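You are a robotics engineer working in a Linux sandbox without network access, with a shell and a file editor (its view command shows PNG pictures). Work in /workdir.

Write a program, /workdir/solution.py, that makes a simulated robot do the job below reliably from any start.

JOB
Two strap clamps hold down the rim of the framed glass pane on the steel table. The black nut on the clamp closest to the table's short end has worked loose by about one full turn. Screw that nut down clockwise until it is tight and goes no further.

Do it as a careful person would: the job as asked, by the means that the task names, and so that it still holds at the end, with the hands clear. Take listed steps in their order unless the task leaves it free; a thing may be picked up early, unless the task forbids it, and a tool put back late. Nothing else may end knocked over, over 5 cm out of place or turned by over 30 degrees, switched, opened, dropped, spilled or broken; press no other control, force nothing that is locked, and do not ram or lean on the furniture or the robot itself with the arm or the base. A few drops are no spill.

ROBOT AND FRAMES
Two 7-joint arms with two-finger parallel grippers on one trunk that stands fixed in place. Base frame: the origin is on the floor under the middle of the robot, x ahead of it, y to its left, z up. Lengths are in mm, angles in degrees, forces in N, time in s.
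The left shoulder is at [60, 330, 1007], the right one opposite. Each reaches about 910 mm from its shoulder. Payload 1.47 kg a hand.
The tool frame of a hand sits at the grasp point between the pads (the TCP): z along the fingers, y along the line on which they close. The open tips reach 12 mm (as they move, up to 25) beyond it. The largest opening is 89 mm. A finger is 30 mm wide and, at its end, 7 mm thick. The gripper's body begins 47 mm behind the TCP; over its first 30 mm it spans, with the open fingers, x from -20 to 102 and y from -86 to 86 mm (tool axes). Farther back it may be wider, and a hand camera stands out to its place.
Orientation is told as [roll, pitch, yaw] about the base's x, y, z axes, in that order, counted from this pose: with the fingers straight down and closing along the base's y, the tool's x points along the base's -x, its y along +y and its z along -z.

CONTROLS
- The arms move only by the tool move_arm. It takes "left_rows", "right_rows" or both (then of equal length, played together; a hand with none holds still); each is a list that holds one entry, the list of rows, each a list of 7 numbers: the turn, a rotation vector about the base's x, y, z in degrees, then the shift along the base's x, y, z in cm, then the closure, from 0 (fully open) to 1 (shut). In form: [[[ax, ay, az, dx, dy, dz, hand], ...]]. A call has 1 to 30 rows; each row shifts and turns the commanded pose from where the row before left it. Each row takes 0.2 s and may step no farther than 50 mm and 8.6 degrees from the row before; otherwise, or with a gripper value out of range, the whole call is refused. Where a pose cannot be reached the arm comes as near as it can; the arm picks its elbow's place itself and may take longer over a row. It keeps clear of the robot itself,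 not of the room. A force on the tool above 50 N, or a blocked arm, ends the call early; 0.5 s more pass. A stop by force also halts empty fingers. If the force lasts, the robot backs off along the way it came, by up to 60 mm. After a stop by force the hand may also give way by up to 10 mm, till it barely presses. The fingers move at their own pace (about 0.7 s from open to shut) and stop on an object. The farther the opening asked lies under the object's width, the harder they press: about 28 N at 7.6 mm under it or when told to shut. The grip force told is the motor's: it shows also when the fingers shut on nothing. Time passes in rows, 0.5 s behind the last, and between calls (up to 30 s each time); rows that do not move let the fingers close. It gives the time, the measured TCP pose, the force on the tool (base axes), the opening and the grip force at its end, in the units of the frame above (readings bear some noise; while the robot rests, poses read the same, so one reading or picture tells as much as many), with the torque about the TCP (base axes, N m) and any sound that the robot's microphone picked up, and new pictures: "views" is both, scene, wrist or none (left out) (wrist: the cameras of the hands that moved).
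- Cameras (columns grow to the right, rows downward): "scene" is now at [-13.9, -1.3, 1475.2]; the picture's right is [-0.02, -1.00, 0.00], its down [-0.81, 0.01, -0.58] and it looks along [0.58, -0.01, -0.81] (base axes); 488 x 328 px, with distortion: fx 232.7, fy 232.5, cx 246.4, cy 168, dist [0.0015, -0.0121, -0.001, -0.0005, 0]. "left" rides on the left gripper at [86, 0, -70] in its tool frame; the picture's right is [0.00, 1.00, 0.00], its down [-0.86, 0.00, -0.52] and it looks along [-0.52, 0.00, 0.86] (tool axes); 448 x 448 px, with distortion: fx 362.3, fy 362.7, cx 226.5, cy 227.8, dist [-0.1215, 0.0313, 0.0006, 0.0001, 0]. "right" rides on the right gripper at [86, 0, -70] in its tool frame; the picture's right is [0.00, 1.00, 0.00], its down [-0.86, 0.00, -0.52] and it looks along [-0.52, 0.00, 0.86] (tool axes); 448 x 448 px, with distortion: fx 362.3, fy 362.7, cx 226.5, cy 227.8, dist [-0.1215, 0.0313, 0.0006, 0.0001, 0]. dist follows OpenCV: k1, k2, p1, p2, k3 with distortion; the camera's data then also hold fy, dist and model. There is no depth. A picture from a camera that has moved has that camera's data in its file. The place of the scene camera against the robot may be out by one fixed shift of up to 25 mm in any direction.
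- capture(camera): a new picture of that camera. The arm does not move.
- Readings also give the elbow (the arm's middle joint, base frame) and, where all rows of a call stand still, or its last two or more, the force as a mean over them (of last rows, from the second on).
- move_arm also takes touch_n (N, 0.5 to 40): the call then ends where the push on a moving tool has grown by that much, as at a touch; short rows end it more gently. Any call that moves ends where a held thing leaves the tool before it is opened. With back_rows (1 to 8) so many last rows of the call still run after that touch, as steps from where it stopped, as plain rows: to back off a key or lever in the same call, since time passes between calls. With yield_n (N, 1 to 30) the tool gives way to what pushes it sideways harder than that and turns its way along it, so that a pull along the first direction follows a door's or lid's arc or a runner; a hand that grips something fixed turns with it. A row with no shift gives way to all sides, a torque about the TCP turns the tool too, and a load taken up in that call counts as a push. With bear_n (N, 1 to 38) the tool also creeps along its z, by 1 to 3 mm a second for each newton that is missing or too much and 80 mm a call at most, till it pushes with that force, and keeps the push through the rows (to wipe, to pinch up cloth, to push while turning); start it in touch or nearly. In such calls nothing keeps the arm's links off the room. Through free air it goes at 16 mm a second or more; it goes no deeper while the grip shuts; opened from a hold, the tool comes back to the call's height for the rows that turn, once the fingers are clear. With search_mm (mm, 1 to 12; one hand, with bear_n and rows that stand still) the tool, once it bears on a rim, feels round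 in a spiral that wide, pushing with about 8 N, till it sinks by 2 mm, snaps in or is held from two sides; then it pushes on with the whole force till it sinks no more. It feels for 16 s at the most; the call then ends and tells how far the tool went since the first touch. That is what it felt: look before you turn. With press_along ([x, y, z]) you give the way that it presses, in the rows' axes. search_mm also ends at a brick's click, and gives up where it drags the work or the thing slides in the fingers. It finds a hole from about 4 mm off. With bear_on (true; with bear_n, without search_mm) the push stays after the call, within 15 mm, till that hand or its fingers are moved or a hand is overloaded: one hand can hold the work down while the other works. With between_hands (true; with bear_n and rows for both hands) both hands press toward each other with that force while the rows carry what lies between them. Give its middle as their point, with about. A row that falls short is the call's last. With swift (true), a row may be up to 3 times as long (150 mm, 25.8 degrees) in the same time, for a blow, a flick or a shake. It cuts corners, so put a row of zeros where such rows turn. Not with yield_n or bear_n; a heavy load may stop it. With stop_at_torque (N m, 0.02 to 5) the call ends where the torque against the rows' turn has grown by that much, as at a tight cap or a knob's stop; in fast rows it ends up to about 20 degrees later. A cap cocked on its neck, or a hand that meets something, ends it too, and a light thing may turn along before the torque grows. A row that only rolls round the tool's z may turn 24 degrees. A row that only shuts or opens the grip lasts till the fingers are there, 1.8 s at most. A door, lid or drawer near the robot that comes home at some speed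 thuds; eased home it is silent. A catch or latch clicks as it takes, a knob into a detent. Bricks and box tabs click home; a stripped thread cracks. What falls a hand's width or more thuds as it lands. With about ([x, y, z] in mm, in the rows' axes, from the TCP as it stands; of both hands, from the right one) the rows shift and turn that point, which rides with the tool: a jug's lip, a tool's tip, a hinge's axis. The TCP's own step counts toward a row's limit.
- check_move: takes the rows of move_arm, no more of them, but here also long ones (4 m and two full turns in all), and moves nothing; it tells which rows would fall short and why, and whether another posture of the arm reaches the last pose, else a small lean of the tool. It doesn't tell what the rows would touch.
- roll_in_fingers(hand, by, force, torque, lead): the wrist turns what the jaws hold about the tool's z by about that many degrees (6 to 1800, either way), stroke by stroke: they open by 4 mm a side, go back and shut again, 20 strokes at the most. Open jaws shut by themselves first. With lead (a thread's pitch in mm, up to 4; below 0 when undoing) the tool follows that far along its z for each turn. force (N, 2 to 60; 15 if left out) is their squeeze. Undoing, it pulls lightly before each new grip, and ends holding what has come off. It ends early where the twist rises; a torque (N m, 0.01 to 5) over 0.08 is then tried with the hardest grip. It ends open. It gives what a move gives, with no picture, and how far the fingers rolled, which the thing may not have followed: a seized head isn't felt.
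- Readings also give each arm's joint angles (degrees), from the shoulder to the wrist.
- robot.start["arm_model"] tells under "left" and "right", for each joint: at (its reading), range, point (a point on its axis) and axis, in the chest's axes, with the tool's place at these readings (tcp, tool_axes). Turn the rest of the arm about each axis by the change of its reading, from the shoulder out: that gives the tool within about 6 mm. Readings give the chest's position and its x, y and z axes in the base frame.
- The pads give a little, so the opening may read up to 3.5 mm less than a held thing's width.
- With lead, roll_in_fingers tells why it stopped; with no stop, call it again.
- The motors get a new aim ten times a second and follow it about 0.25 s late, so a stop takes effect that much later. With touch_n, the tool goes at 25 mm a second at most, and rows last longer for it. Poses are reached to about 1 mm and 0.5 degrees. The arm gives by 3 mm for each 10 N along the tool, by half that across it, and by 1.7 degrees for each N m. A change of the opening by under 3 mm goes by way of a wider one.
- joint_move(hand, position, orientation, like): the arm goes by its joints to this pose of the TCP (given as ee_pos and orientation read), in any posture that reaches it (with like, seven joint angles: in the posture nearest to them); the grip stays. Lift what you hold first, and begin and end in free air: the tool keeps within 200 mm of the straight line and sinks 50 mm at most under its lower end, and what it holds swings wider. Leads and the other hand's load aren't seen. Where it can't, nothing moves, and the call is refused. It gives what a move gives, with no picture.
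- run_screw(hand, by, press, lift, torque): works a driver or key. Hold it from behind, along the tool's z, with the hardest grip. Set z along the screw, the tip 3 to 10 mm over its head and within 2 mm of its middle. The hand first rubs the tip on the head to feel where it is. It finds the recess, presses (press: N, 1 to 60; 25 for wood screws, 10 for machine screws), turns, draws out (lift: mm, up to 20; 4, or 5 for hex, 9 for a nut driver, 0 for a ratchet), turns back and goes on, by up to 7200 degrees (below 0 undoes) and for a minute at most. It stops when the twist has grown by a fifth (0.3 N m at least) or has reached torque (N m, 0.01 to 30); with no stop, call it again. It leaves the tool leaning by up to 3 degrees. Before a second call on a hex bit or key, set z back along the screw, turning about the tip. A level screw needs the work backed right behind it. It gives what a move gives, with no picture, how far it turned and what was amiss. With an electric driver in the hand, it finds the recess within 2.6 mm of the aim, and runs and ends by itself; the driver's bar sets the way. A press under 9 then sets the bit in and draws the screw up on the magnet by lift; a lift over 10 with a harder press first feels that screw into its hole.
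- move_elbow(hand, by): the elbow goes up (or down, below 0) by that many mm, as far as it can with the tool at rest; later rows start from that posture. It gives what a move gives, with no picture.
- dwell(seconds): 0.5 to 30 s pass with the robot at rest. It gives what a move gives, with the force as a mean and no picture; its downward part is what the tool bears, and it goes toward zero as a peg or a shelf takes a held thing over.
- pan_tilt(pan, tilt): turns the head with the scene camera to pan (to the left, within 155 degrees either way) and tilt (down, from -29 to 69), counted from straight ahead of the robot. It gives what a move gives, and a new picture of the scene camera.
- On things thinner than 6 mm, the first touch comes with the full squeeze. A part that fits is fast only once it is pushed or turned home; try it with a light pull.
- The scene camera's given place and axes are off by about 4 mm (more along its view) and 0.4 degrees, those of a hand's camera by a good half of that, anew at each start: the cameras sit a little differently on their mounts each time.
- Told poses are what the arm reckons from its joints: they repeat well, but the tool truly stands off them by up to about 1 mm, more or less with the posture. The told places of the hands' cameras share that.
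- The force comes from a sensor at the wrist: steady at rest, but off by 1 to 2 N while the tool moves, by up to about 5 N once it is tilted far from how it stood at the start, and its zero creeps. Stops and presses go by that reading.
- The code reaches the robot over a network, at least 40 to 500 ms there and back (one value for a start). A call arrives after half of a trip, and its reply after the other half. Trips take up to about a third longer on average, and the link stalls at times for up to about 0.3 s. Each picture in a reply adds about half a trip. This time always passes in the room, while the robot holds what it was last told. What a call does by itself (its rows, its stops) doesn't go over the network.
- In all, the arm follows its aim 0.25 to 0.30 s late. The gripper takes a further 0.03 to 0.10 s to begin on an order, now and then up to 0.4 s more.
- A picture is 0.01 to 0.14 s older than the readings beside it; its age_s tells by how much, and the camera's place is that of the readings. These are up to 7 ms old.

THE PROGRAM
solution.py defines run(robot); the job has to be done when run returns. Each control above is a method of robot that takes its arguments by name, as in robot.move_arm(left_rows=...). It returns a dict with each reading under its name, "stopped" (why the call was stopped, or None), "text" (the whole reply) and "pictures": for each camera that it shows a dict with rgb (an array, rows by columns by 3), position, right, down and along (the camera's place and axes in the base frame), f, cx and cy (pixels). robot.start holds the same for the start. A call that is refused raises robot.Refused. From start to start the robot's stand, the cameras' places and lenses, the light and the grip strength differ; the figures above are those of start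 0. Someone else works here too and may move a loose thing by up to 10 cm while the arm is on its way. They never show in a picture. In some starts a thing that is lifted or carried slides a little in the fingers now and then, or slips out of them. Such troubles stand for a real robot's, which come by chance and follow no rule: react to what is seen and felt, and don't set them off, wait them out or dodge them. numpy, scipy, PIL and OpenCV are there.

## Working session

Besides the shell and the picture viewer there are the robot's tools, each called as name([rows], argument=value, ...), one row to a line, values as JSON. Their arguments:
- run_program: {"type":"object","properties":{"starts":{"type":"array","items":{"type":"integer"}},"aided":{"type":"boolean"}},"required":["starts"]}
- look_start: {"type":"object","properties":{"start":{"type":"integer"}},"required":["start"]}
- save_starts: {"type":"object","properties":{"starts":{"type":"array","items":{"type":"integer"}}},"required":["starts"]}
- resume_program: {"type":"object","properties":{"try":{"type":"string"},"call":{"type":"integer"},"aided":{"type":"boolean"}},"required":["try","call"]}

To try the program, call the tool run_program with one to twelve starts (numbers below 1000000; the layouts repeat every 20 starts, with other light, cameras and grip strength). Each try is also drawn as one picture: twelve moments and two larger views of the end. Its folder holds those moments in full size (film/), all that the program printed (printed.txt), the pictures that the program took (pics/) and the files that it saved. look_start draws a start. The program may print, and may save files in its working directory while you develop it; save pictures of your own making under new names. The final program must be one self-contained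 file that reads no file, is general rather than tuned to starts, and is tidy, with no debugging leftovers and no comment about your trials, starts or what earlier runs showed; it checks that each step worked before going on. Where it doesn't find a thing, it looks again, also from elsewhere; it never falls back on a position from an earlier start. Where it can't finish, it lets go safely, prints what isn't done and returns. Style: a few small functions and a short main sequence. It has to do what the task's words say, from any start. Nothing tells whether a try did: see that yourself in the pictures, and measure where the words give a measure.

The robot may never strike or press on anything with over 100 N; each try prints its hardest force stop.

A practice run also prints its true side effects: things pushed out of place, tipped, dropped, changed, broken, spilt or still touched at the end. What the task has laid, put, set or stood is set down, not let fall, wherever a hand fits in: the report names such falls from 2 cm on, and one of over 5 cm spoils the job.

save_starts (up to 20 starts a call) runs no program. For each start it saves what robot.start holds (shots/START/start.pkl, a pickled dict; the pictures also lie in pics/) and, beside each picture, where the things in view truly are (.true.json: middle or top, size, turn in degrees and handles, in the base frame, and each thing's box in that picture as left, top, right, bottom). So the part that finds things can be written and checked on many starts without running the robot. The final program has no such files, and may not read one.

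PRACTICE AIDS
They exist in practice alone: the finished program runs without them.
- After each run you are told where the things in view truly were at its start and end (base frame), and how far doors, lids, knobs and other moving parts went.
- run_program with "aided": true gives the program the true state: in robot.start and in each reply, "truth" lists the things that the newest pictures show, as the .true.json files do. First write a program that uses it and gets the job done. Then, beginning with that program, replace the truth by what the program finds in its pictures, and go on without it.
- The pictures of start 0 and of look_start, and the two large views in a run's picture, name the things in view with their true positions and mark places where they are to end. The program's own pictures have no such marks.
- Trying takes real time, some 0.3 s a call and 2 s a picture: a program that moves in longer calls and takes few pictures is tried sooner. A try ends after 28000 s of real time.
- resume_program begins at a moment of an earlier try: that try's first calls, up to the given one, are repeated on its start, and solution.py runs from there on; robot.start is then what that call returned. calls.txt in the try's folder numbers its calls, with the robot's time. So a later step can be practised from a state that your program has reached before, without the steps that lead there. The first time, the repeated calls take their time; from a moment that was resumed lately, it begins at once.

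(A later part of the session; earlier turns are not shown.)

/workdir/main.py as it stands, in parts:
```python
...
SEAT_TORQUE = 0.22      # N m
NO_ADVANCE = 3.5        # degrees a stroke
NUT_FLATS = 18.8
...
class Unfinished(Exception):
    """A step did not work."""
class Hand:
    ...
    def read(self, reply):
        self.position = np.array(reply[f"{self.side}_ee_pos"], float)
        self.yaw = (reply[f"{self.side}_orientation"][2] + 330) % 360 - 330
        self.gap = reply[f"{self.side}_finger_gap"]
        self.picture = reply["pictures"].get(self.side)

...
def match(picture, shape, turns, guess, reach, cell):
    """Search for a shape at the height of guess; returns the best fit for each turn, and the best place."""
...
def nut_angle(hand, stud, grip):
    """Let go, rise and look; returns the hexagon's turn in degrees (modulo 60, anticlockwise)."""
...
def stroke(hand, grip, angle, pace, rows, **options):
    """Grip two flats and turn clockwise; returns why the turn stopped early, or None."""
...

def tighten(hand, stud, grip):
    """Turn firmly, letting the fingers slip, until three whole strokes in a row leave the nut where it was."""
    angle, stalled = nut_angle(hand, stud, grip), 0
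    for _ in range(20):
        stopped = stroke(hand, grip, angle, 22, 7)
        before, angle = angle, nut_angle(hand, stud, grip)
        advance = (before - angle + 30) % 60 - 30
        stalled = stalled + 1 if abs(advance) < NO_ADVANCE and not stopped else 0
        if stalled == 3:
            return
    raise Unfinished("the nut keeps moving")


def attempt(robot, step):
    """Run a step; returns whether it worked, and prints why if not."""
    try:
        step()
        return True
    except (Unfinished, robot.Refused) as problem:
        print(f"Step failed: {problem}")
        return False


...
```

run_program(starts=[2000,3101,4202,5303,6404,7505,8606,9707,10808,11913,13014,14115])

```text
start 2000: the program ran to its end; ended at 142 s after 53 calls; force stops 0; side effects: none; picture: runs/012_start2000/film.png
truly, at the start (base frame, mm): outer clamp nut middle [543.0, 3.0, 857.0], turned to 210.0 degrees (shut -150.0, open 720.0); pack one catch middle [496.0, 299.0, 918.0], turned to -0.0 degrees (shut 0.0, open 9.0); drill head rocker switch middle [568.0, 277.0, 930.0], turned to -12.0 degrees (shut -12.0, open 12.0); drill head speed dial middle [570.0, 324.0, 936.0], turned to -45.0 degrees (shut -45.0, open 45.0); drill battery middle [494.0, 299.0, 862.0], turned 92.0 degrees; steel step block middle [448.0, 3.0, 842.0], turned -90.0 degrees; outer clamp washer middle [543.0, 3.0, 849.0], slid to 1.1 (shut -1.0, open 6.0); steel clamp strap middle [525.0, 3.0, 836.0], turned -90.0 degrees; stop screw middle [543.0, 104.0, 797.0], turned 90.0 degrees; wooden block middle [595.0, 8.0, 817.0], turned 90.0 degrees; drill tool head middle [660.0, 319.0, 890.0], turned 92.0 degrees; stop screw middle [644.0, 155.0, 797.0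], turned 90.0 degrees; framed glass pane middle [702.0, -4.0, 805.0], turned 90.0 degrees
truly, at the end (base frame, mm): outer clamp nut middle [543.0, 3.0, 856.0], turned to -156.8 degrees (shut -150.0, open 720.0); outer clamp washer middle [543.0, 3.0, 847.0], slid to -0.8 (shut -1.0, open 6.0); steel clamp strap middle [525.0, 3.0, 836.0], turned -90.0 degrees; steel step block middle [448.0, 3.0, 842.0], turned -90.0 degrees; pack one catch middle [496.0, 299.0, 918.0], turned to -0.0 degrees (shut 0.0, open 9.0); wooden block middle [595.0, 8.0, 817.0], turned 90.0 degrees; drill head speed dial middle [570.0, 324.0, 936.0], turned to -45.0 degrees (shut -45.0, open 45.0); drill head rocker switch middle [568.0, 277.0, 930.0], turned to -12.0 degrees (shut -12.0, open 12.0); stop screw middle [543.0, 104.0, 797.0], turned 90.0 degrees; drill battery middle [494.0, 299.0, 862.0], turned 92.0 degrees; framed glass pane middle [702.0, -4.0, 805.0], turned 90.0 degrees; stop screw middle [644.0, 155.0, 797.0], turned 90.0 degrees; drill tool head middle [660.0, 319.0, 890.0], turned 92.0 degrees; wooden block middle [810.0, 12.0, 817.0], turned 90.0 degrees
truly, parts that move: outer clamp nut turns from -150 (shut) to 720 (open) degrees: 210 at the start, -156.8 to 210 on the way, -156.8 at the end; pack one catch turns from 0 (shut) to 9 (open) degrees: -0 at the start, -0 to -0 on the way, -0 at the end; drill head rocker switch turns from -12 (shut) to 12 (open) degrees: -12 at the start, -12 to -12 on the way, -12 at the end; drill head speed dial turns from -45 (shut) to 45 (open) degrees: -45 at the start, -45 to -45 on the way, -45 at the end; outer clamp washer slides from -1 (shut) to 6 (open) mm: 1.1 at the start, -0.8 to 1.1 on the way, -0.8 at the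 end; inner clamp nut turns from -150 (shut) to 720 (open) degrees: -141.4 at the start, -141.4 to -140.5 on the way, -140.5 at the end
The nut is tight and goes no further.

start 3101: the program ran to its end; ended at 144 s after 53 calls; force stops 0; side effects: none; picture: runs/012_start3101/film.png
truly, at the start (base frame, mm): outer clamp nut middle [593.0, -47.0, 857.0], turned to 210.0 degrees (shut -150.0, open 720.0); steel step block middle [498.0, -47.0, 842.0], turned -90.0 degrees; pack one catch middle [546.0, 249.0, 918.0], turned to -0.0 degrees (shut 0.0, open 9.0); steel clamp strap middle [575.0, -47.0, 836.0], turned -90.0 degrees; outer clamp washer middle [593.0, -47.0, 849.0], slid to 1.1 (shut -1.0, open 6.0); drill head rocker switch middle [618.0, 227.0, 930.0], turned to -12.0 degrees (shut -12.0, open 12.0); drill battery middle [544.0, 249.0, 862.0], turned 92.0 degrees; drill head speed dial middle [620.0, 274.0, 936.0], turned to -45.0 degrees (shut -45.0, open 45.0); wooden block middle [645.0, -42.0, 817.0], turned 90.0 degrees; stop screw middle [593.0, 54.0, 797.0], turned 90.0 degrees; drill tool head middle [710.0, 269.0, 890.0], turned 92.0 degrees; framed glass pane middle [752.0, -54.0, 805.0], turned 90.0 degrees
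truly, at the end (base frame, mm): outer clamp nut middle [593.0, -47.0, 856.0], turned to -148.6 degrees (shut -150.0, open 720.0); steel step block middle [498.0, -47.0, 842.0], turned -90.0 degrees; steel clamp strap middle [575.0, -47.0, 836.0], turned -90.0 degrees; outer clamp washer middle [593.0, -47.0, 847.0], slid to -0.8 (shut -1.0, open 6.0); pack one catch middle [546.0, 249.0, 918.0], turned to -0.0 degrees (shut 0.0, open 9.0); stop screw middle [593.0, 54.0, 797.0], turned 90.0 degrees; wooden block middle [645.0, -42.0, 817.0], turned 90.0 degrees; drill head rocker switch middle [618.0, 227.0, 930.0], turned to -12.0 degrees (shut -12.0, open 12.0); drill head speed dial middle [620.0, 274.0, 936.0], turned to -45.0 degrees (shut -45.0, open 45.0); drill battery middle [544.0, 249.0, 862.0], turned 92.0 degrees; stop screw middle [694.0, 105.0, 797.0], turned 90.0 degrees; framed glass pane middle [752.0, -54.0, 805.0], turned 90.0 degrees; drill tool head middle [710.0, 269.0, 890.0], turned 92.0 degrees
truly, parts that move: outer clamp nut turns from -150 (shut) to 720 (open) degrees: 210 at the start, -148.6 to 210 on the way, -148.6 at the end; pack one catch turns from 0 (shut) to 9 (open) degrees: -0 at the start, -0 to -0 on the way, -0 at the end; outer clamp washer slides from -1 (shut) to 6 (open) mm: 1.1 at the start, -0.8 to 1.1 on the way, -0.8 at the end; drill head rocker switch turns from -12 (shut) to 12 (open) degrees: -12 at the start, -12 to -12 on the way, -12 at the end; drill head speed dial turns from -45 (shut) to 45 (open) degrees: -45 at the start, -45 to -45 on the way, -45 at the end; inner clamp nut turns from -150 (shut) to 720 (open) degrees: -141.4 at the start, -141.4 to -140.5 on the way, -140.5 at the end
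The nut is tight and goes no further.

start 4202: the program ran to its end; ended at 124 s after 48 calls; force stops 0; side effects: none; picture: runs/012_start4202/film.png
truly, at the start (base frame, mm): outer clamp nut middle [593.0, 3.0, 857.0], turned to 210.0 degrees (shut -150.0, open 720.0); pack one catch middle [546.0, 299.0, 918.0], turned to -0.0 degrees (shut 0.0, open 9.0); drill head rocker switch middle [618.0, 277.0, 930.0], turned to -12.0 degrees (shut -12.0, open 12.0); drill battery middle [544.0, 299.0, 862.0], turned 92.0 degrees; steel step block middle [498.0, 3.0, 842.0], turned -90.0 degrees; steel clamp strap middle [575.0, 3.0, 836.0], turned -90.0 degrees; outer clamp washer middle [593.0, 3.0, 849.0], slid to 1.1 (shut -1.0, open 6.0); stop screw middle [593.0, 104.0, 797.0], turned 90.0 degrees; wooden block middle [645.0, 8.0, 817.0], turned 90.0 degrees; drill tool head middle [710.0, 319.0, 890.0], turned 92.0 degrees; stop screw middle [694.0, 155.0, 797.0], turned 90.0 degrees; framed glass pane middle [752.0, -4.0, 805.0], turned 90.0 degrees
truly, at the end (base frame, mm): outer clamp nut middle [593.0, 3.0, 856.0], turned to -147.8 degrees (shut -150.0, open 720.0); steel step block middle [498.0, 3.0, 842.0], turned -90.0 degrees; steel clamp strap middle [575.0, 3.0, 836.0], turned -90.0 degrees; outer clamp washer middle [593.0, 3.0, 847.0], slid to -0.8 (shut -1.0, open 6.0); pack one catch middle [546.0, 299.0, 918.0], turned to -0.0 degrees (shut 0.0, open 9.0); wooden block middle [645.0, 8.0, 817.0], turned 90.0 degrees; stop screw middle [593.0, 104.0, 797.0], turned 90.0 degrees; drill head speed dial middle [620.0, 324.0, 936.0], turned to -45.0 degrees (shut -45.0, open 45.0); drill head rocker switch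 middle [618.0, 277.0, 930.0], turned to -12.0 degrees (shut -12.0, open 12.0); drill battery middle [544.0, 299.0, 862.0], turned 92.0 degrees; framed glass pane middle [752.0, -4.0, 805.0], turned 90.0 degrees; stop screw middle [694.0, 155.0, 797.0], turned 90.0 degrees; drill tool head middle [710.0, 319.0, 890.0], turned 92.0 degrees
truly, parts that move: outer clamp nut turns from -150 (shut) to 720 (open) degrees: 210 at the start, -147.8 to 210 on the way, -147.8 at the end; pack one catch turns from 0 (shut) to 9 (open) degrees: -0 at the start, -0 to -0 on the way, -0 at the end; drill head rocker switch turns from -12 (shut) to 12 (open) degrees: -12 at the start, -12 to -12 on the way, -12 at the end; outer clamp washer slides from -1 (shut) to 6 (open) mm: 1.1 at the start, -0.8 to 1.1 on the way, -0.8 at the end; inner clamp nut turns from -150 (shut) to 720 (open) degrees: -141.4 at the start, -141.4 to -140.7 on the way, -140.7 at the end; inner clamp washer slides from -1 (shut) to 6 (open) mm: -0.7 at the start, -0.7 to -0.7 on the way, -0.7 at the end; drill head speed dial turns from -45 (shut) to 45 (open) degrees: -45 at the start, -45 to -45 on the way, -45 at the end
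The nut is tight and goes no further.

start 5303: the program ran to its end; ended at 127 s after 48 calls; force stops 0; side effects: none; picture: runs/012_start5303/film.png
truly, at the start (base frame, mm): pack one catch middle [596.0, 299.0, 918.0], turned to -0.0 degrees (shut 0.0, open 9.0); steel step block middle [548.0, 3.0, 842.0], turned -90.0 degrees; drill battery middle [594.0, 299.0, 862.0], turned 92.0 degrees; drill head rocker switch middle [668.0, 277.0, 930.0], turned to -12.0 degrees (shut -12.0, open 12.0); drill head speed dial middle [670.0, 324.0, 936.0], turned to -45.0 degrees (shut -45.0, open 45.0); steel clamp strap middle [625.0, 3.0, 836.0], turned -90.0 degrees; outer clamp washer middle [643.0, 3.0, 849.0], slid to 1.1 (shut -1.0, open 6.0); stop screw middle [643.0, 104.0, 797.0], turned 90.0 degrees; wooden block middle [695.0, 8.0, 817.0], turned 90.0 degrees; drill tool head middle [760.0, 320.0, 890.0], turned 92.0 degrees; stop screw middle [744.0, 155.0, 797.0], turned 90.0 degrees
truly, at the end (base frame, mm): outer clamp nut middle [643.0, 3.0, 856.0], turned to -153.5 degrees (shut -150.0, open 720.0); steel step block middle [548.0, 3.0, 842.0], turned -90.0 degrees; steel clamp strap middle [625.0, 3.0, 836.0], turned -90.0 degrees; outer clamp washer middle [643.0, 3.0, 847.0], slid to -0.8 (shut -1.0, open 6.0); pack one catch middle [596.0, 299.0, 918.0], turned to -0.0 degrees (shut 0.0, open 9.0); wooden block middle [695.0, 8.0, 817.0], turned 90.0 degrees; stop screw middle [643.0, 104.0, 797.0], turned 90.0 degrees; drill head speed dial middle [670.0, 324.0, 936.0], turned to -45.0 degrees (shut -45.0, open 45.0); drill battery middle [594.0, 299.0, 862.0], turned 92.0 degrees; drill head rocker switch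 middle [668.0, 277.0, 930.0], turned to -12.0 degrees (shut -12.0, open 12.0); stop screw middle [744.0, 155.0, 797.0], turned 90.0 degrees; framed glass pane middle [802.0, -4.0, 805.0], turned 90.0 degrees
truly, parts that move: pack one catch turns from 0 (shut) to 9 (open) degrees: -0 at the start, -0 to -0 on the way, -0 at the end; drill head rocker switch turns from -12 (shut) to 12 (open) degrees: -12 at the start, -12 to -12 on the way, -12 at the end; drill head speed dial turns from -45 (shut) to 45 (open) degrees: -45 at the start, -45 to -45 on the way, -45 at the end; outer clamp washer slides from -1 (shut) to 6 (open) mm: 1.1 at the start, -0.8 to 1.1 on the way, -0.8 at the end; outer clamp nut turns from -150 (shut) to 720 (open) degrees: 210 at the start, -153.5 to 210.3 on the way, -153.5 at the end; inner clamp washer slides from -1 (shut) to 6 (open) mm: -0.7 at the start, -0.7 to -0.7 on the way, -0.7 at the end
The nut is tight and goes no further.

start 6404: the program ran to its end; ended at 120 s after 48 calls; force stops 0; side effects: none; picture: runs/012_start6404/film.png
truly, at the start (base frame, mm): outer clamp nut middle [543.0, 2.0, 857.0], turned to 210.0 degrees (shut -150.0, open 720.0); pack one catch middle [496.0, 299.0, 918.0], turned to -0.0 degrees (shut 0.0, open 9.0); drill head rocker switch middle [569.0, 277.0, 930.0], turned to -12.0 degrees (shut -12.0, open 12.0); steel step block middle [448.0, 2.0, 842.0], turned -90.0 degrees; drill battery middle [494.0, 299.0, 862.0], turned 91.0 degrees; drill head speed dial middle [571.0, 324.0, 936.0], turned to -45.0 degrees (shut -45.0, open 45.0); steel clamp strap middle [525.0, 2.0, 836.0], turned -90.0 degrees; outer clamp washer middle [543.0, 2.0, 849.0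], slid to 1.1 (shut -1.0, open 6.0); stop screw middle [543.0, 104.0, 797.0], turned 90.0 degrees; wooden block middle [595.0, 7.0, 817.0], turned 90.0 degrees; drill tool head middle [660.0, 319.0, 890.0], turned 92.0 degrees; stop screw middle [644.0, 155.0, 797.0], turned 90.0 degrees
truly, at the end (base frame, mm): outer clamp nut middle [543.0, 2.0, 856.0], turned to -139.0 degrees (shut -150.0, open 720.0); outer clamp washer middle [543.0, 2.0, 847.0], slid to -0.7 (shut -1.0, open 6.0); steel clamp strap middle [525.0, 2.0, 836.0], turned -90.0 degrees; steel step block middle [448.0, 2.0, 842.0], turned -90.0 degrees; pack one catch middle [496.0, 299.0, 918.0], turned to -0.0 degrees (shut 0.0, open 9.0); wooden block middle [595.0, 7.0, 817.0], turned 90.0 degrees; drill head speed dial middle [571.0, 324.0, 936.0], turned to -45.0 degrees (shut -45.0, open 45.0); drill head rocker switch middle [569.0, 277.0, 930.0], turned to -12.0 degrees (shut -12.0, open 12.0); stop screw middle [543.0, 104.0, 797.0], turned 90.0 degrees; drill battery middle [494.0, 299.0, 862.0], turned 91.0 degrees; framed glass pane middle [702.0, -5.0, 805.0], turned 90.0 degrees; stop screw middle [644.0, 155.0, 797.0], turned 90.0 degrees; drill tool head middle [660.0, 319.0, 890.0], turned 92.0 degrees; wooden block middle [810.0, 12.0, 817.0], turned 90.0 degrees
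truly, parts that move: outer clamp nut turns from -150 (shut) to 720 (open) degrees: 210 at the start, -139 to 210 on the way, -139 at the end; pack one catch turns from 0 (shut) to 9 (open) degrees: -0 at the start, -0 to -0 on the way, -0 at the end; drill head rocker switch turns from -12 (shut) to 12 (open) degrees: -12 at the start, -12 to -12 on the way, -12 at the end; drill head speed dial turns from -45 (shut) to 45 (open) degrees: -45 at the start, -45 to -45 on the way, -45 at the end; outer clamp washer slides from -1 (shut) to 6 (open) mm: 1.1 at the start, -0.7 to 1.1 on the way, -0.7 at the end; inner clamp nut turns from -150 (shut) to 720 (open) degrees: -141.4 at the start, -141.4 to -140.7 on the way, -140.7 at the end
The nut is tight and goes no further.

start 7505: the program ran to its end; ended at 136 s after 48 calls; force stops 0; side effects: none; picture: runs/012_start7505/film.png
truly, at the start (base frame, mm): outer clamp nut middle [593.0, -47.0, 857.0], turned to 210.0 degrees (shut -150.0, open 720.0); pack one catch middle [546.0, 249.0, 918.0], turned to -0.0 degrees (shut 0.0, open 9.0); drill head rocker switch middle [618.0, 227.0, 930.0], turned to -12.0 degrees (shut -12.0, open 12.0); drill battery middle [544.0, 249.0, 862.0], turned 92.0 degrees; drill head speed dial middle [620.0, 274.0, 936.0], turned to -45.0 degrees (shut -45.0, open 45.0); steel step block middle [498.0, -47.0, 842.0], turned -90.0 degrees; steel clamp strap middle [575.0, -47.0, 836.0], turned -90.0 degrees; outer clamp washer middle [593.0, -47.0, 849.0], slid to 1.1 (shut -1.0, open 6.0); stop screw middle [593.0, 54.0, 797.0], turned 90.0 degrees
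truly, at the end (base frame, mm): outer clamp nut middle [593.0, -47.0, 856.0], turned to -159.9 degrees (shut -150.0, open 720.0); steel step block middle [498.0, -47.0, 842.0], turned -90.0 degrees; steel clamp strap middle [575.0, -47.0, 836.0], turned -90.0 degrees; outer clamp washer middle [593.0, -47.0, 847.0], slid to -0.8 (shut -1.0, open 6.0); pack one catch middle [546.0, 249.0, 918.0], turned to -0.0 degrees (shut 0.0, open 9.0); stop screw middle [593.0, 54.0, 797.0], turned 90.0 degrees; wooden block middle [645.0, -42.0, 817.0], turned 90.0 degrees; drill head rocker switch middle [618.0, 227.0, 930.0], turned to -12.0 degrees (shut -12.0, open 12.0); drill head speed dial middle [620.0, 274.0, 936.0], turned to -45.0 degrees (shut -45.0, open 45.0); drill battery middle [544.0, 249.0, 862.0], turned 92.0 degrees; stop screw middle [694.0, 105.0, 797.0], turned 90.0 degrees; framed glass pane middle [752.0, -54.0, 805.0], turned 90.0 degrees; drill tool head middle [710.0, 269.0, 890.0], turned 92.0 degrees
truly, parts that move: outer clamp nut turns from -150 (shut) to 720 (open) degrees: 210 at the start, -159.9 to 210 on the way, -159.9 at the end; pack one catch turns from 0 (shut) to 9 (open) degrees: -0 at the start, -0 to -0 on the way, -0 at the end; drill head rocker switch turns from -12 (shut) to 12 (open) degrees: -12 at the start, -12 to -12 on the way, -12 at the end; drill head speed dial turns from -45 (shut) to 45 (open) degrees: -45 at the start, -45 to -45 on the way, -45 at the end; outer clamp washer slides from -1 (shut) to 6 (open) mm: 1.1 at the start, -0.8 to 1.1 on the way, -0.8 at the end; inner clamp nut turns from -150 (shut) to 720 (open) degrees: -141.4 at the start, -141.4 to -140.6 on the way, -140.6 at the end
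The nut is tight and goes no further.

start 8606: the program ran to its end; ended at 119 s after 48 calls; force stops 0; side effects: none; picture: runs/012_start8606/film.png
truly, at the start (base frame, mm): outer clamp nut middle [593.0, 3.0, 857.0], turned to 210.0 degrees (shut -150.0, open 720.0); pack one catch middle [546.0, 299.0, 918.0], turned to -0.0 degrees (shut 0.0, open 9.0); steel step block middle [498.0, 3.0, 842.0], turned -90.0 degrees; steel clamp strap middle [575.0, 3.0, 836.0], turned -90.0 degrees; drill head rocker switch middle [618.0, 277.0, 930.0], turned to -12.0 degrees (shut -12.0, open 12.0); drill battery middle [544.0, 299.0, 862.0], turned 92.0 degrees; outer clamp washer middle [593.0, 3.0, 849.0], slid to 1.1 (shut -1.0, open 6.0); drill head speed dial middle [620.0, 324.0, 936.0], turned to -45.0 degrees (shut -45.0, open 45.0); wooden block middle [645.0, 8.0, 817.0], turned 90.0 degrees; stop screw middle [593.0, 104.0, 797.0], turned 90.0 degrees
truly, at the end (base frame, mm): outer clamp nut middle [593.0, 3.0, 856.0], turned to -141.5 degrees (shut -150.0, open 720.0); steel step block middle [498.0, 3.0, 842.0], turned -90.0 degrees; steel clamp strap middle [575.0, 3.0, 836.0], turned -90.0 degrees; outer clamp washer middle [593.0, 3.0, 847.0], slid to -0.7 (shut -1.0, open 6.0); pack one catch middle [546.0, 299.0, 918.0], turned to -0.0 degrees (shut 0.0, open 9.0); wooden block middle [645.0, 8.0, 817.0], turned 90.0 degrees; stop screw middle [593.0, 104.0, 797.0], turned 90.0 degrees; drill head speed dial middle [620.0, 324.0, 936.0], turned to -45.0 degrees (shut -45.0, open 45.0); drill head rocker switch middle [618.0, 277.0, 930.0], turned to -12.0 degrees (shut -12.0, open 12.0); drill battery middle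 [544.0, 299.0, 862.0], turned 92.0 degrees; framed glass pane middle [752.0, -4.0, 805.0], turned 90.0 degrees; stop screw middle [694.0, 155.0, 797.0], turned 90.0 degrees; drill tool head middle [710.0, 319.0, 890.0], turned 92.0 degrees
truly, parts that move: outer clamp nut turns from -150 (shut) to 720 (open) degrees: 210 at the start, -141.5 to 210 on the way, -141.5 at the end; pack one catch turns from 0 (shut) to 9 (open) degrees: -0 at the start, -0 to -0 on the way, -0 at the end; drill head rocker switch turns from -12 (shut) to 12 (open) degrees: -12 at the start, -12 to -12 on the way, -12 at the end; outer clamp washer slides from -1 (shut) to 6 (open) mm: 1.1 at the start, -0.7 to 1.1 on the way, -0.7 at the end; drill head speed dial turns from -45 (shut) to 45 (open) degrees: -45 at the start, -45 to -45 on the way, -45 at the end; inner clamp nut turns from -150 (shut) to 720 (open) degrees: -141.4 at the start, -141.4 to -140.6 on the way, -140.6 at the end
The nut is tight and goes no further.

start 9707: the program ran to its end; ended at 155 s after 58 calls; force stops 0; side effects: none; picture: runs/012_start9707/film.png
truly, at the start (base frame, mm): outer clamp nut middle [643.0, 2.0, 857.0], turned to 210.0 degrees (shut -150.0, open 720.0); pack one catch middle [596.0, 299.0, 918.0], turned to -0.0 degrees (shut 0.0, open 9.0); drill battery middle [594.0, 299.0, 862.0], turned 91.0 degrees; drill head rocker switch middle [669.0, 277.0, 930.0], turned to -12.0 degrees (shut -12.0, open 12.0); drill head speed dial middle [671.0, 324.0, 936.0], turned to -45.0 degrees (shut -45.0, open 45.0); steel step block middle [548.0, 2.0, 842.0], turned -90.0 degrees; steel clamp strap middle [625.0, 2.0, 836.0], turned -90.0 degrees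; stop screw middle [643.0, 104.0, 797.0], turned 90.0 degrees; outer clamp washer middle [643.0, 2.0, 849.0], slid to 1.1 (shut -1.0, open 6.0); drill tool head middle [760.0, 319.0, 890.0], turned 92.0 degrees; wooden block middle [695.0, 7.0, 817.0], turned 90.0 degrees; stop screw middle [744.0, 155.0, 797.0], turned 90.0 degrees
truly, at the end (base frame, mm): outer clamp nut middle [643.0, 2.0, 856.0], turned to -160.0 degrees (shut -150.0, open 720.0); steel step block middle [548.0, 2.0, 842.0], turned -90.0 degrees; steel clamp strap middle [625.0, 2.0, 836.0], turned -90.0 degrees; outer clamp washer middle [643.0, 2.0, 847.0], slid to -0.8 (shut -1.0, open 6.0); pack one catch middle [596.0, 299.0, 918.0], turned to -0.0 degrees (shut 0.0, open 9.0); wooden block middle [695.0, 7.0, 817.0], turned 90.0 degrees; stop screw middle [643.0, 104.0, 797.0], turned 90.0 degrees; drill head speed dial middle [671.0, 324.0, 936.0], turned to -45.0 degrees (shut -45.0, open 45.0); drill battery middle [594.0, 299.0, 862.0], turned 91.0 degrees; drill head rocker switch middle [669.0, 277.0, 930.0], turned to -12.0 degrees (shut -12.0, open 12.0); stop screw middle [744.0, 155.0, 797.0], turned 90.0 degrees; framed glass pane middle [802.0, -5.0, 805.0], turned 90.0 degrees
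truly, parts that move: outer clamp nut turns from -150 (shut) to 720 (open) degrees: 210 at the start, -160.1 to 210.2 on the way, -160 at the end; pack one catch turns from 0 (shut) to 9 (open) degrees: -0 at the start, -0 to -0 on the way, -0 at the end; drill head rocker switch turns from -12 (shut) to 12 (open) degrees: -12 at the start, -12 to -12 on the way, -12 at the end; drill head speed dial turns from -45 (shut) to 45 (open) degrees: -45 at the start, -45 to -45 on the way, -45 at the end; outer clamp washer slides from -1 (shut) to 6 (open) mm: 1.1 at the start, -0.8 to 1.1 on the way, -0.8 at the end; inner clamp nut turns from -150 (shut) to 720 (open) degrees: -141.4 at the start, -141.4 to -140.3 on the way, -140.3 at the end
The nut is tight and goes no further.

start 10808: the program ran to its end; ended at 130 s after 53 calls; force stops 0; side effects: none; picture: runs/012_start10808/film.png
truly, at the start (base frame, mm): outer clamp nut middle [543.0, 2.0, 857.0], turned to 210.0 degrees (shut -150.0, open 720.0); pack one catch middle [496.0, 299.0, 918.0], turned to -0.0 degrees (shut 0.0, open 9.0); drill head rocker switch middle [569.0, 277.0, 930.0], turned to -12.0 degrees (shut -12.0, open 12.0); drill battery middle [494.0, 299.0, 862.0], turned 91.0 degrees; steel step block middle [448.0, 2.0, 842.0], turned -90.0 degrees; steel clamp strap middle [525.0, 2.0, 836.0], turned -90.0 degrees; outer clamp washer middle [543.0, 2.0, 849.0], slid to 1.1 (shut -1.0, open 6.0); stop screw middle [543.0, 104.0, 797.0], turned 90.0 degrees; wooden block middle [595.0, 7.0, 817.0], turned 90.0 degrees; drill tool head middle [660.0, 319.0, 890.0], turned 92.0 degrees; stop screw middle [644.0, 155.0, 797.0], turned 90.0 degrees
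truly, at the end (base frame, mm): outer clamp nut middle [543.0, 2.0, 856.0], turned to -153.5 degrees (shut -150.0, open 720.0); outer clamp washer middle [543.0, 2.0, 847.0], slid to -0.8 (shut -1.0, open 6.0); steel clamp strap middle [525.0, 2.0, 836.0], turned -90.0 degrees; steel step block middle [448.0, 2.0, 842.0], turned -90.0 degrees; pack one catch middle [496.0, 299.0, 918.0], turned to -0.0 degrees (shut 0.0, open 9.0); wooden block middle [595.0, 7.0, 817.0], turned 90.0 degrees; drill head speed dial middle [571.0, 324.0, 936.0], turned to -45.0 degrees (shut -45.0, open 45.0); drill head rocker switch middle [569.0, 277.0, 930.0], turned to -12.0 degrees (shut -12.0, open 12.0); stop screw middle [543.0, 104.0, 797.0], turned 90.0 degrees; drill battery middle [494.0, 299.0, 862.0], turned 91.0 degrees; framed glass pane middle [702.0, -5.0, 805.0], turned 90.0 degrees; stop screw middle [644.0, 155.0, 797.0], turned 90.0 degrees; drill tool head middle [660.0, 319.0, 890.0], turned 92.0 degrees; wooden block middle [810.0, 12.0, 817.0], turned 90.0 degrees
truly, parts that move: outer clamp nut turns from -150 (shut) to 720 (open) degrees: 210 at the start, -153.5 to 210 on the way, -153.5 at the end; pack one catch turns from 0 (shut) to 9 (open) degrees: -0 at the start, -0 to -0 on the way, -0 at the end; drill head rocker switch turns from -12 (shut) to 12 (open) degrees: -12 at the start, -12 to -12 on the way, -12 at the end; outer clamp washer slides from -1 (shut) to 6 (open) mm: 1.1 at the start, -0.8 to 1.1 on the way, -0.8 at the end; inner clamp nut turns from -150 (shut) to 720 (open) degrees: -141.4 at the start, -141.4 to -140.6 on the way, -140.6 at the end; inner clamp washer slides from -1 (shut) to 6 (open) mm: -0.7 at the start, -0.7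 to -0.7 on the way, -0.7 at the end; drill head speed dial turns from -45 (shut) to 45 (open) degrees: -45 at the start, -45 to -45 on the way, -45 at the end
The nut is tight and goes no further.

start 11913: the program ran to its end; ended at 131 s after 48 calls; force stops 0; side effects: none; picture: runs/012_start11913/film.png
truly, at the start (base frame, mm): outer clamp nut middle [593.0, 2.0, 857.0], turned to 210.0 degrees (shut -150.0, open 720.0); steel step block middle [498.0, 2.0, 842.0], turned -90.0 degrees; drill battery middle [544.0, 299.0, 862.0], turned 91.0 degrees; drill head rocker switch middle [619.0, 277.0, 930.0], turned to -12.0 degrees (shut -12.0, open 12.0); steel clamp strap middle [575.0, 2.0, 836.0], turned -90.0 degrees; outer clamp washer middle [593.0, 2.0, 849.0], slid to 1.1 (shut -1.0, open 6.0); stop screw middle [593.0, 104.0, 797.0], turned 90.0 degrees; wooden block middle [645.0, 7.0, 817.0], turned 90.0 degrees; drill tool head middle [710.0, 319.0, 890.0], turned 92.0 degrees; stop screw middle [694.0, 155.0, 797.0], turned 90.0 degrees
truly, at the end (base frame, mm): outer clamp nut middle [593.0, 2.0, 856.0], turned to -147.9 degrees (shut -150.0, open 720.0); steel step block middle [498.0, 2.0, 842.0], turned -90.0 degrees; steel clamp strap middle [575.0, 2.0, 836.0], turned -90.0 degrees; outer clamp washer middle [593.0, 2.0, 847.0], slid to -0.8 (shut -1.0, open 6.0); pack one catch middle [546.0, 299.0, 918.0], turned to -0.0 degrees (shut 0.0, open 9.0); wooden block middle [645.0, 7.0, 817.0], turned 90.0 degrees; stop screw middle [593.0, 104.0, 797.0], turned 90.0 degrees; drill head speed dial middle [621.0, 324.0, 936.0], turned to -45.0 degrees (shut -45.0, open 45.0); drill head rocker switch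 middle [619.0, 277.0, 930.0], turned to -12.0 degrees (shut -12.0, open 12.0); drill battery middle [544.0, 299.0, 862.0], turned 91.0 degrees; framed glass pane middle [752.0, -5.0, 805.0], turned 90.0 degrees; stop screw middle [694.0, 155.0, 797.0], turned 90.0 degrees; drill tool head middle [710.0, 319.0, 890.0], turned 92.0 degrees
truly, parts that move: outer clamp nut turns from -150 (shut) to 720 (open) degrees: 210 at the start, -147.9 to 210 on the way, -147.9 at the end; drill head rocker switch turns from -12 (shut) to 12 (open) degrees: -12 at the start, -12 to -12 on the way, -12 at the end; outer clamp washer slides from -1 (shut) to 6 (open) mm: 1.1 at the start, -0.8 to 1.1 on the way, -0.8 at the end; inner clamp nut turns from -150 (shut) to 720 (open) degrees: -141.4 at the start, -141.4 to -140.6 on the way, -140.6 at the end; inner clamp washer slides from -1 (shut) to 6 (open) mm: -0.7 at the start, -0.7 to -0.7 on the way, -0.7 at the end; pack one catch turns from 0 (shut) to 9 (open) degrees: -0 at the start, -0 to -0 on the way, -0 at the end; drill head speed dial turns from -45 (shut) to 45 (open) degrees: -45 at the start, -45 to -45 on the way, -45 at the end
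The nut is tight and goes no further.

start 13014: the program ran to its end; ended at 171 s after 68 calls; force stops 0; side effects: none; picture: runs/012_start13014/film.png
truly, at the start (base frame, mm): outer clamp nut middle [643.0, 3.0, 857.0], turned to 210.0 degrees (shut -150.0, open 720.0); pack one catch middle [596.0, 299.0, 918.0], turned to -0.0 degrees (shut 0.0, open 9.0); steel step block middle [548.0, 3.0, 842.0], turned -90.0 degrees; drill battery middle [594.0, 299.0, 862.0], turned 92.0 degrees; drill head rocker switch middle [668.0, 277.0, 930.0], turned to -12.0 degrees (shut -12.0, open 12.0); steel clamp strap middle [625.0, 3.0, 836.0], turned -90.0 degrees; drill head speed dial middle [670.0, 324.0, 936.0], turned to -45.0 degrees (shut -45.0, open 45.0); outer clamp washer middle [643.0, 3.0, 849.0], slid to 1.1 (shut -1.0, open 6.0)
truly, at the end (base frame, mm): outer clamp nut middle [643.0, 3.0, 856.0], turned to -163.9 degrees (shut -150.0, open 720.0); steel step block middle [548.0, 3.0, 842.0], turned -90.0 degrees; steel clamp strap middle [625.0, 3.0, 836.0], turned -90.0 degrees; outer clamp washer middle [643.0, 3.0, 847.0], slid to -0.8 (shut -1.0, open 6.0); pack one catch middle [596.0, 299.0, 918.0], turned to -0.0 degrees (shut 0.0, open 9.0); wooden block middle [695.0, 8.0, 817.0], turned 90.0 degrees; stop screw middle [643.0, 104.0, 797.0], turned 90.0 degrees; drill head speed dial middle [670.0, 324.0, 936.0], turned to -45.0 degrees (shut -45.0, open 45.0); drill battery middle [594.0, 299.0, 862.0], turned 92.0 degrees; drill head rocker switch middle [668.0, 277.0, 930.0], turned to -12.0 degrees (shut -12.0, open 12.0); stop screw middle [744.0, 155.0, 797.0], turned 90.0 degrees; framed glass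 pane middle [802.0, -4.0, 805.0], turned 90.0 degrees
truly, parts that move: outer clamp nut turns from -150 (shut) to 720 (open) degrees: 210 at the start, -164 to 210 on the way, -163.9 at the end; pack one catch turns from 0 (shut) to 9 (open) degrees: -0 at the start, -0 to -0 on the way, -0 at the end; drill head rocker switch turns from -12 (shut) to 12 (open) degrees: -12 at the start, -12 to -12 on the way, -12 at the end; drill head speed dial turns from -45 (shut) to 45 (open) degrees: -45 at the start, -45 to -45 on the way, -45 at the end; outer clamp washer slides from -1 (shut) to 6 (open) mm: 1.1 at the start, -0.8 to 1.1 on the way, -0.8 at the end; inner clamp nut turns from -150 (shut) to 720 (open) degrees: -141.4 at the start, -141.4 to -140.2 on the way, -140.2 at the end
The nut is tight and goes no further.

start 14115: the program ran to its end; ended at 148 s after 58 calls; force stops 0; side effects: none; picture: runs/012_start14115/film.png
truly, at the start (base frame, mm): outer clamp nut middle [593.0, 3.0, 857.0], turned to 210.0 degrees (shut -150.0, open 720.0); pack one catch middle [546.0, 299.0, 918.0], turned to -0.0 degrees (shut 0.0, open 9.0); drill head rocker switch middle [618.0, 277.0, 930.0], turned to -12.0 degrees (shut -12.0, open 12.0); drill battery middle [544.0, 299.0, 862.0], turned 92.0 degrees; steel step block middle [498.0, 3.0, 842.0], turned -90.0 degrees; steel clamp strap middle [575.0, 3.0, 836.0], turned -90.0 degrees; outer clamp washer middle [593.0, 3.0, 849.0], slid to 1.1 (shut -1.0, open 6.0); stop screw middle [593.0, 104.0, 797.0], turned 90.0 degrees; drill tool head middle [710.0, 319.0, 890.0], turned 92.0 degrees; wooden block middle [645.0, 8.0, 817.0], turned 90.0 degrees; stop screw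 middle [694.0, 155.0, 797.0], turned 90.0 degrees
truly, at the end (base frame, mm): outer clamp nut middle [593.0, 3.0, 856.0], turned to -163.4 degrees (shut -150.0, open 720.0); steel step block middle [498.0, 3.0, 842.0], turned -90.0 degrees; steel clamp strap middle [575.0, 3.0, 836.0], turned -90.0 degrees; outer clamp washer middle [593.0, 3.0, 847.0], slid to -0.8 (shut -1.0, open 6.0); pack one catch middle [546.0, 299.0, 918.0], turned to -0.0 degrees (shut 0.0, open 9.0); wooden block middle [645.0, 8.0, 817.0], turned 90.0 degrees; stop screw middle [593.0, 104.0, 797.0], turned 90.0 degrees; drill head speed dial middle [620.0, 324.0, 936.0], turned to -45.0 degrees (shut -45.0, open 45.0); drill head rocker switch middle [618.0, 277.0, 930.0], turned to -12.0 degrees (shut -12.0, open 12.0); drill battery middle [544.0, 299.0, 862.0], turned 92.0 degrees; framed glass pane middle [752.0, -4.0, 805.0], turned 90.0 degrees; stop screw middle [694.0, 155.0, 797.0], turned 90.0 degrees; drill tool head middle [710.0, 319.0, 890.0], turned 92.0 degrees
truly, parts that move: outer clamp nut turns from -150 (shut) to 720 (open) degrees: 210 at the start, -163.4 to 210 on the way, -163.4 at the end; pack one catch turns from 0 (shut) to 9 (open) degrees: -0 at the start, -0 to -0 on the way, -0 at the end; drill head rocker switch turns from -12 (shut) to 12 (open) degrees: -12 at the start, -12 to -12 on the way, -12 at the end; outer clamp washer slides from -1 (shut) to 6 (open) mm: 1.1 at the start, -0.8 to 1.1 on the way, -0.8 at the end; inner clamp nut turns from -150 (shut) to 720 (open) degrees: -141.4 at the start, -141.4 to -140.4 on the way, -140.4 at the end; inner clamp washer slides from -1 (shut) to 6 (open) mm: -0.7 at the start, -0.7 to -0.7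 on the way, -0.7 at the end; drill head speed dial turns from -45 (shut) to 45 (open) degrees: -45 at the start, -45 to -45 on the way, -45 at the end
The nut is tight and goes no further.
```

```bash
cd /workdir && cmp main.py solution.py && cat > adv.py <<'E'
import sys,glob,json,numpy as np,cv2
import main as M
def load(f):
    j=json.load(open(f)); p={k:(np.array(v) if isinstance(v,list) else v) for k,v in j.items()}
    p['rgb']=cv2.imread(f[:-5]+'.png')[...,::-1].astype(float); return p
for d in sys.argv[1:]:
    fs=[f for f in sorted(glob.glob(d+'/pics/*right.json'))]
    P=[load(f) for f in fs]
    P=[p for p in P if p['position'][2]<1010]
    last=P[-1]
    z=-0.52*last['down']+0.86*last['along']; x=-0.86*last['down']-0.52*last['along']
    tcp=last['position']-86*x/np.linalg.norm(x)+70*z/np.linalg.norm(z)
    stud=np.array([tcp[0],tcp[1],867.5])
    A=[]
    for p in P[3:]:
        fits,_=M.match(p,M.NUT,M.NUT_TURNS,stud,8,0.2)
        peak=np.maximum(fits-(fits.max()+fits.min())/2,0)
        A.append(np.degrees(np.angle(peak@np.exp(6j*np.radians(M.NUT_TURNS))))/6)
    A=np.array(A); adv=(A[:-1]-A[1:]+15)%60-15
    print(d[-10:], 'angles',A.round(1).tolist(),'adv',adv[2:].round(1).tolist())
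E
python3 adv.py runs/012_start*
```

```text
start10808 angles [-0.4, -0.5, -4.4, 10.3, 4.8, 0.8, -0.9, -2.1, -3.4] adv [-14.6, 5.5, 4.0, 1.7, 1.2, 1.2]
start11913 angles [-0.0, -0.0, -0.8, 11.8, 7.0, 4.5, 4.0, 0.3] adv [-12.6, 4.8, 2.5, 0.5, 3.7]
start13014 angles [-0.7, 0.1, -16.2, 3.4, -0.2, -4.1, -6.5, -6.7, -9.1, -10.7, -12.1, -14.4] adv [40.4, 3.6, 3.8, 2.4, 0.2, 2.4, 1.7, 1.4, 2.3]
start14115 angles [-1.4, -0.7, -15.5, 1.4, -2.9, -8.0, -11.2, -13.1, -13.7, -13.7] adv [43.1, 4.3, 5.1, 3.2, 1.9, 0.6, -0.0]
_start2000 angles [-0.9, -1.4, -15.6, 7.6, 2.7, -2.1, -4.6, -6.4, -5.7] adv [36.8, 4.9, 4.8, 2.6, 1.7, -0.7]
_start3101 angles [0.5, -1.7, -17.5, 13.3, 7.7, 2.6, 1.9, 1.5, 0.2] adv [29.1, 5.6, 5.2, 0.6, 0.5, 1.2]
_start4202 angles [-0.0, 0.5, -14.0, 13.1, 7.2, 5.2, 2.8, 2.2] adv [32.9, 6.0, 1.9, 2.4, 0.6]
_start5303 angles [0.3, 0.0, -11.9, 8.3, 2.4, -0.9, -2.3, -2.9] adv [39.8, 5.8, 3.4, 1.3, 0.6]
_start6404 angles [-0.2, -1.5, 1.0, 23.8, 20.2, 17.7, 14.4, 11.4] adv [37.2, 3.6, 2.5, 3.3, 3.0]
_start7505 angles [-0.4, -0.4, -3.4, 5.3, 0.6, -2.5, -6.3, -8.1] adv [-8.7, 4.7, 3.1, 3.7, 1.9]
_start8606 angles [0.2, -1.4, 5.6, 18.7, 14.8, 11.7, 8.5, 7.7] adv [-13.1, 3.9, 3.0, 3.3, 0.7]
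_start9707 angles [0.1, 2.4, -0.9, 4.4, 1.2, -4.2, -8.8, -8.1, -9.5, -11.5] adv [-5.3, 3.2, 5.3, 4.6, -0.6, 1.4, 2.0]
```

View /workdir/runs/012_start6404/film.png

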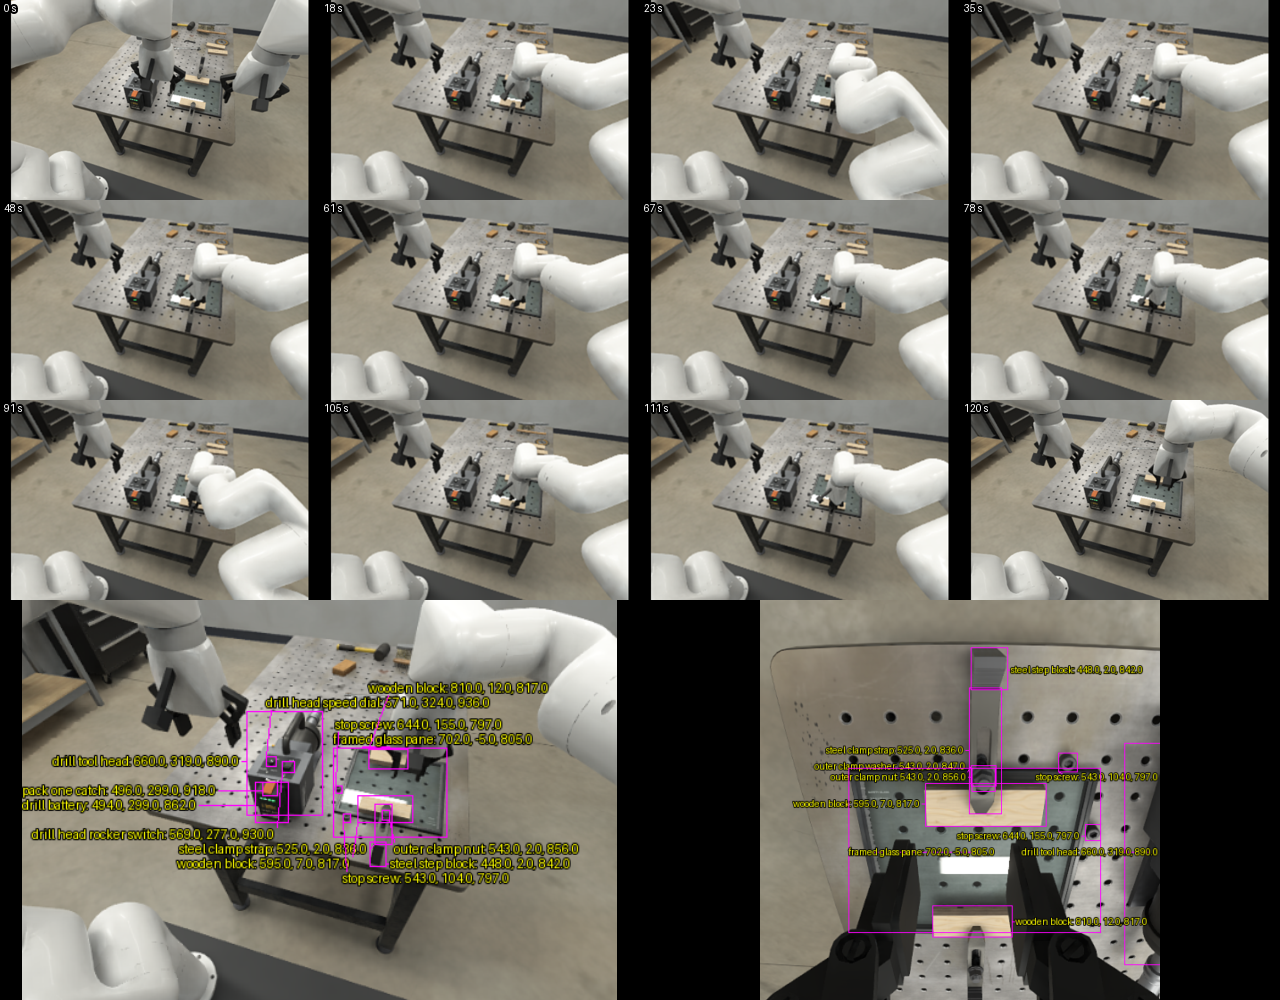

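```bash
cd /workdir && python3 - <<'E'
s=open('main.py').read()
old=s[s.index('def tighten('):s.index('def attempt(')]
new='''def tighten(hand, stud, grip):
    """Turn firmly, letting the fingers slip, until three whole strokes together leave the nut where it was."""
    angles = [nut_angle(hand, stud, grip)]
    for _ in range(25):
        stopped = stroke(hand, grip, angles[-1], 22, 7)
        angle = nut_angle(hand, stud, grip)
        angles = [angle] if stopped else angles[-3:] + [angle]
        if len(angles) == 4 and np.ptp((np.array(angles) - angle + 30) % 60) < NO_ADVANCE:
            return
    raise Unfinished("the nut keeps moving")


'''
s=s.replace(old,new).replace("NO_ADVANCE = 3.5        # degrees a stroke","NO_ADVANCE = 4.0        # degrees over three strokes")
open('main.py','w').write(s)
E
cp main.py solution.py && python3 -c "import solution" && grep -n "NO_ADVANCE" solution.py
```

```text
18:NO_ADVANCE = 4.0        # degrees over three strokes
230:        if len(angles) == 4 and np.ptp((np.array(angles) - angle + 30) % 60) < NO_ADVANCE:
```

run_program(starts=[6404,8606])

```text
start 6404: the program ran to its end; ended at 174 s after 73 calls; force stops 0; side effects: none; picture: runs/013_start6404/film.png
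truly, at the start (base frame, mm): outer clamp nut middle [543.0, 2.0, 857.0], turned to 210.0 degrees (shut -150.0, open 720.0); pack one catch middle [496.0, 299.0, 918.0], turned to -0.0 degrees (shut 0.0, open 9.0); drill head rocker switch middle [569.0, 277.0, 930.0], turned to -12.0 degrees (shut -12.0, open 12.0); steel step block middle [448.0, 2.0, 842.0], turned -90.0 degrees; drill battery middle [494.0, 299.0, 862.0], turned 91.0 degrees; drill head speed dial middle [571.0, 324.0, 936.0], turned to -45.0 degrees (shut -45.0, open 45.0); steel clamp strap middle [525.0, 2.0, 836.0], turned -90.0 degrees; outer clamp washer middle [543.0, 2.0, 849.0], slid to 1.1 (shut -1.0, open 6.0); stop screw middle [543.0, 104.0, 797.0], turned 90.0 degrees; wooden block middle [595.0, 7.0, 817.0], turned 90.0 degrees; drill tool head middle [660.0, 319.0, 890.0], turned 92.0 degrees; stop screw middle [644.0, 155.0, 797.0], turned 90.0 degrees
truly, at the end (base frame, mm): outer clamp nut middle [543.0, 2.0, 856.0], turned to -142.8 degrees (shut -150.0, open 720.0); outer clamp washer middle [543.0, 2.0, 847.0], slid to -0.7 (shut -1.0, open 6.0); steel clamp strap middle [525.0, 2.0, 836.0], turned -90.0 degrees; steel step block middle [448.0, 2.0, 842.0], turned -90.0 degrees; pack one catch middle [496.0, 299.0, 918.0], turned to -0.0 degrees (shut 0.0, open 9.0); wooden block middle [595.0, 7.0, 817.0], turned 90.0 degrees; drill head speed dial middle [571.0, 324.0, 936.0], turned to -45.0 degrees (shut -45.0, open 45.0); drill head rocker switch middle [569.0, 277.0, 930.0], turned to -12.0 degrees (shut -12.0, open 12.0); stop screw middle [543.0, 104.0, 797.0], turned 90.0 degrees; drill battery middle [494.0, 299.0, 862.0], turned 91.0 degrees; framed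 glass pane middle [702.0, -5.0, 805.0], turned 90.0 degrees; stop screw middle [644.0, 155.0, 797.0], turned 90.0 degrees; drill tool head middle [660.0, 319.0, 890.0], turned 92.0 degrees; wooden block middle [810.0, 12.0, 817.0], turned 90.0 degrees
truly, parts that move: outer clamp nut turns from -150 (shut) to 720 (open) degrees: 210 at the start, -142.8 to 210.1 on the way, -142.8 at the end; pack one catch turns from 0 (shut) to 9 (open) degrees: -0 at the start, -0 to -0 on the way, -0 at the end; drill head rocker switch turns from -12 (shut) to 12 (open) degrees: -12 at the start, -12 to -12 on the way, -12 at the end; drill head speed dial turns from -45 (shut) to 45 (open) degrees: -45 at the start, -45 to -45 on the way, -45 at the end; outer clamp washer slides from -1 (shut) to 6 (open) mm: 1.1 at the start, -0.7 to 1.1 on the way, -0.7 at the end; inner clamp nut turns from -150 (shut) to 720 (open) degrees: -141.4 at the start, -141.4 to -140.1 on the way, -140.1 at the end
The nut is tight and goes no further.

start 8606: the program ran to its end; ended at 162 s after 68 calls; force stops 0; side effects: none; picture: runs/013_start8606/film.png
truly, at the start (base frame, mm): outer clamp nut middle [593.0, 3.0, 857.0], turned to 210.0 degrees (shut -150.0, open 720.0); pack one catch middle [546.0, 299.0, 918.0], turned to -0.0 degrees (shut 0.0, open 9.0); steel step block middle [498.0, 3.0, 842.0], turned -90.0 degrees; steel clamp strap middle [575.0, 3.0, 836.0], turned -90.0 degrees; drill head rocker switch middle [618.0, 277.0, 930.0], turned to -12.0 degrees (shut -12.0, open 12.0); drill battery middle [544.0, 299.0, 862.0], turned 92.0 degrees; outer clamp washer middle [593.0, 3.0, 849.0], slid to 1.1 (shut -1.0, open 6.0); drill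 head speed dial middle [620.0, 324.0, 936.0], turned to -45.0 degrees (shut -45.0, open 45.0); wooden block middle [645.0, 8.0, 817.0], turned 90.0 degrees; stop screw middle [593.0, 104.0, 797.0], turned 90.0 degrees
truly, at the end (base frame, mm): outer clamp nut middle [593.0, 3.0, 856.0], turned to -149.4 degrees (shut -150.0, open 720.0); steel step block middle [498.0, 3.0, 842.0], turned -90.0 degrees; steel clamp strap middle [575.0, 3.0, 836.0], turned -90.0 degrees; outer clamp washer middle [593.0, 3.0, 847.0], slid to -0.8 (shut -1.0, open 6.0); pack one catch middle [546.0, 299.0, 918.0], turned to -0.0 degrees (shut 0.0, open 9.0); wooden block middle [645.0, 8.0, 817.0], turned 90.0 degrees; stop screw middle [593.0, 104.0, 797.0], turned 90.0 degrees; drill head speed dial middle [620.0, 324.0, 936.0], turned to -45.0 degrees (shut -45.0, open 45.0); drill head rocker switch middle [618.0, 277.0, 930.0], turned to -12.0 degrees (shut -12.0, open 12.0); drill battery middle [544.0, 299.0, 862.0], turned 92.0 degrees; framed glass pane middle [752.0, -4.0, 805.0], turned 90.0 degrees; stop screw middle [694.0, 155.0, 797.0], turned 90.0 degrees; drill tool head middle [710.0, 319.0, 890.0], turned 92.0 degrees
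truly, parts that move: outer clamp nut turns from -150 (shut) to 720 (open) degrees: 210 at the start, -149.4 to 210 on the way, -149.4 at the end; pack one catch turns from 0 (shut) to 9 (open) degrees: -0 at the start, -0 to -0 on the way, -0 at the end; drill head rocker switch turns from -12 (shut) to 12 (open) degrees: -12 at the start, -12 to -12 on the way, -12 at the end; outer clamp washer slides from -1 (shut) to 6 (open) mm: 1.1 at the start, -0.8 to 1.1 on the way, -0.8 at the end; drill head speed dial turns from -45 (shut) to 45 (open) degrees: -45 at the start, -45 to -45 on the way, -45 at the end; inner clamp nut turns from -150 (shut) to 720 (open) degrees: -141.4 at the start, -141.4 to -140.2 on the way, -140.2 at the end
The nut is tight and goes no further.
```

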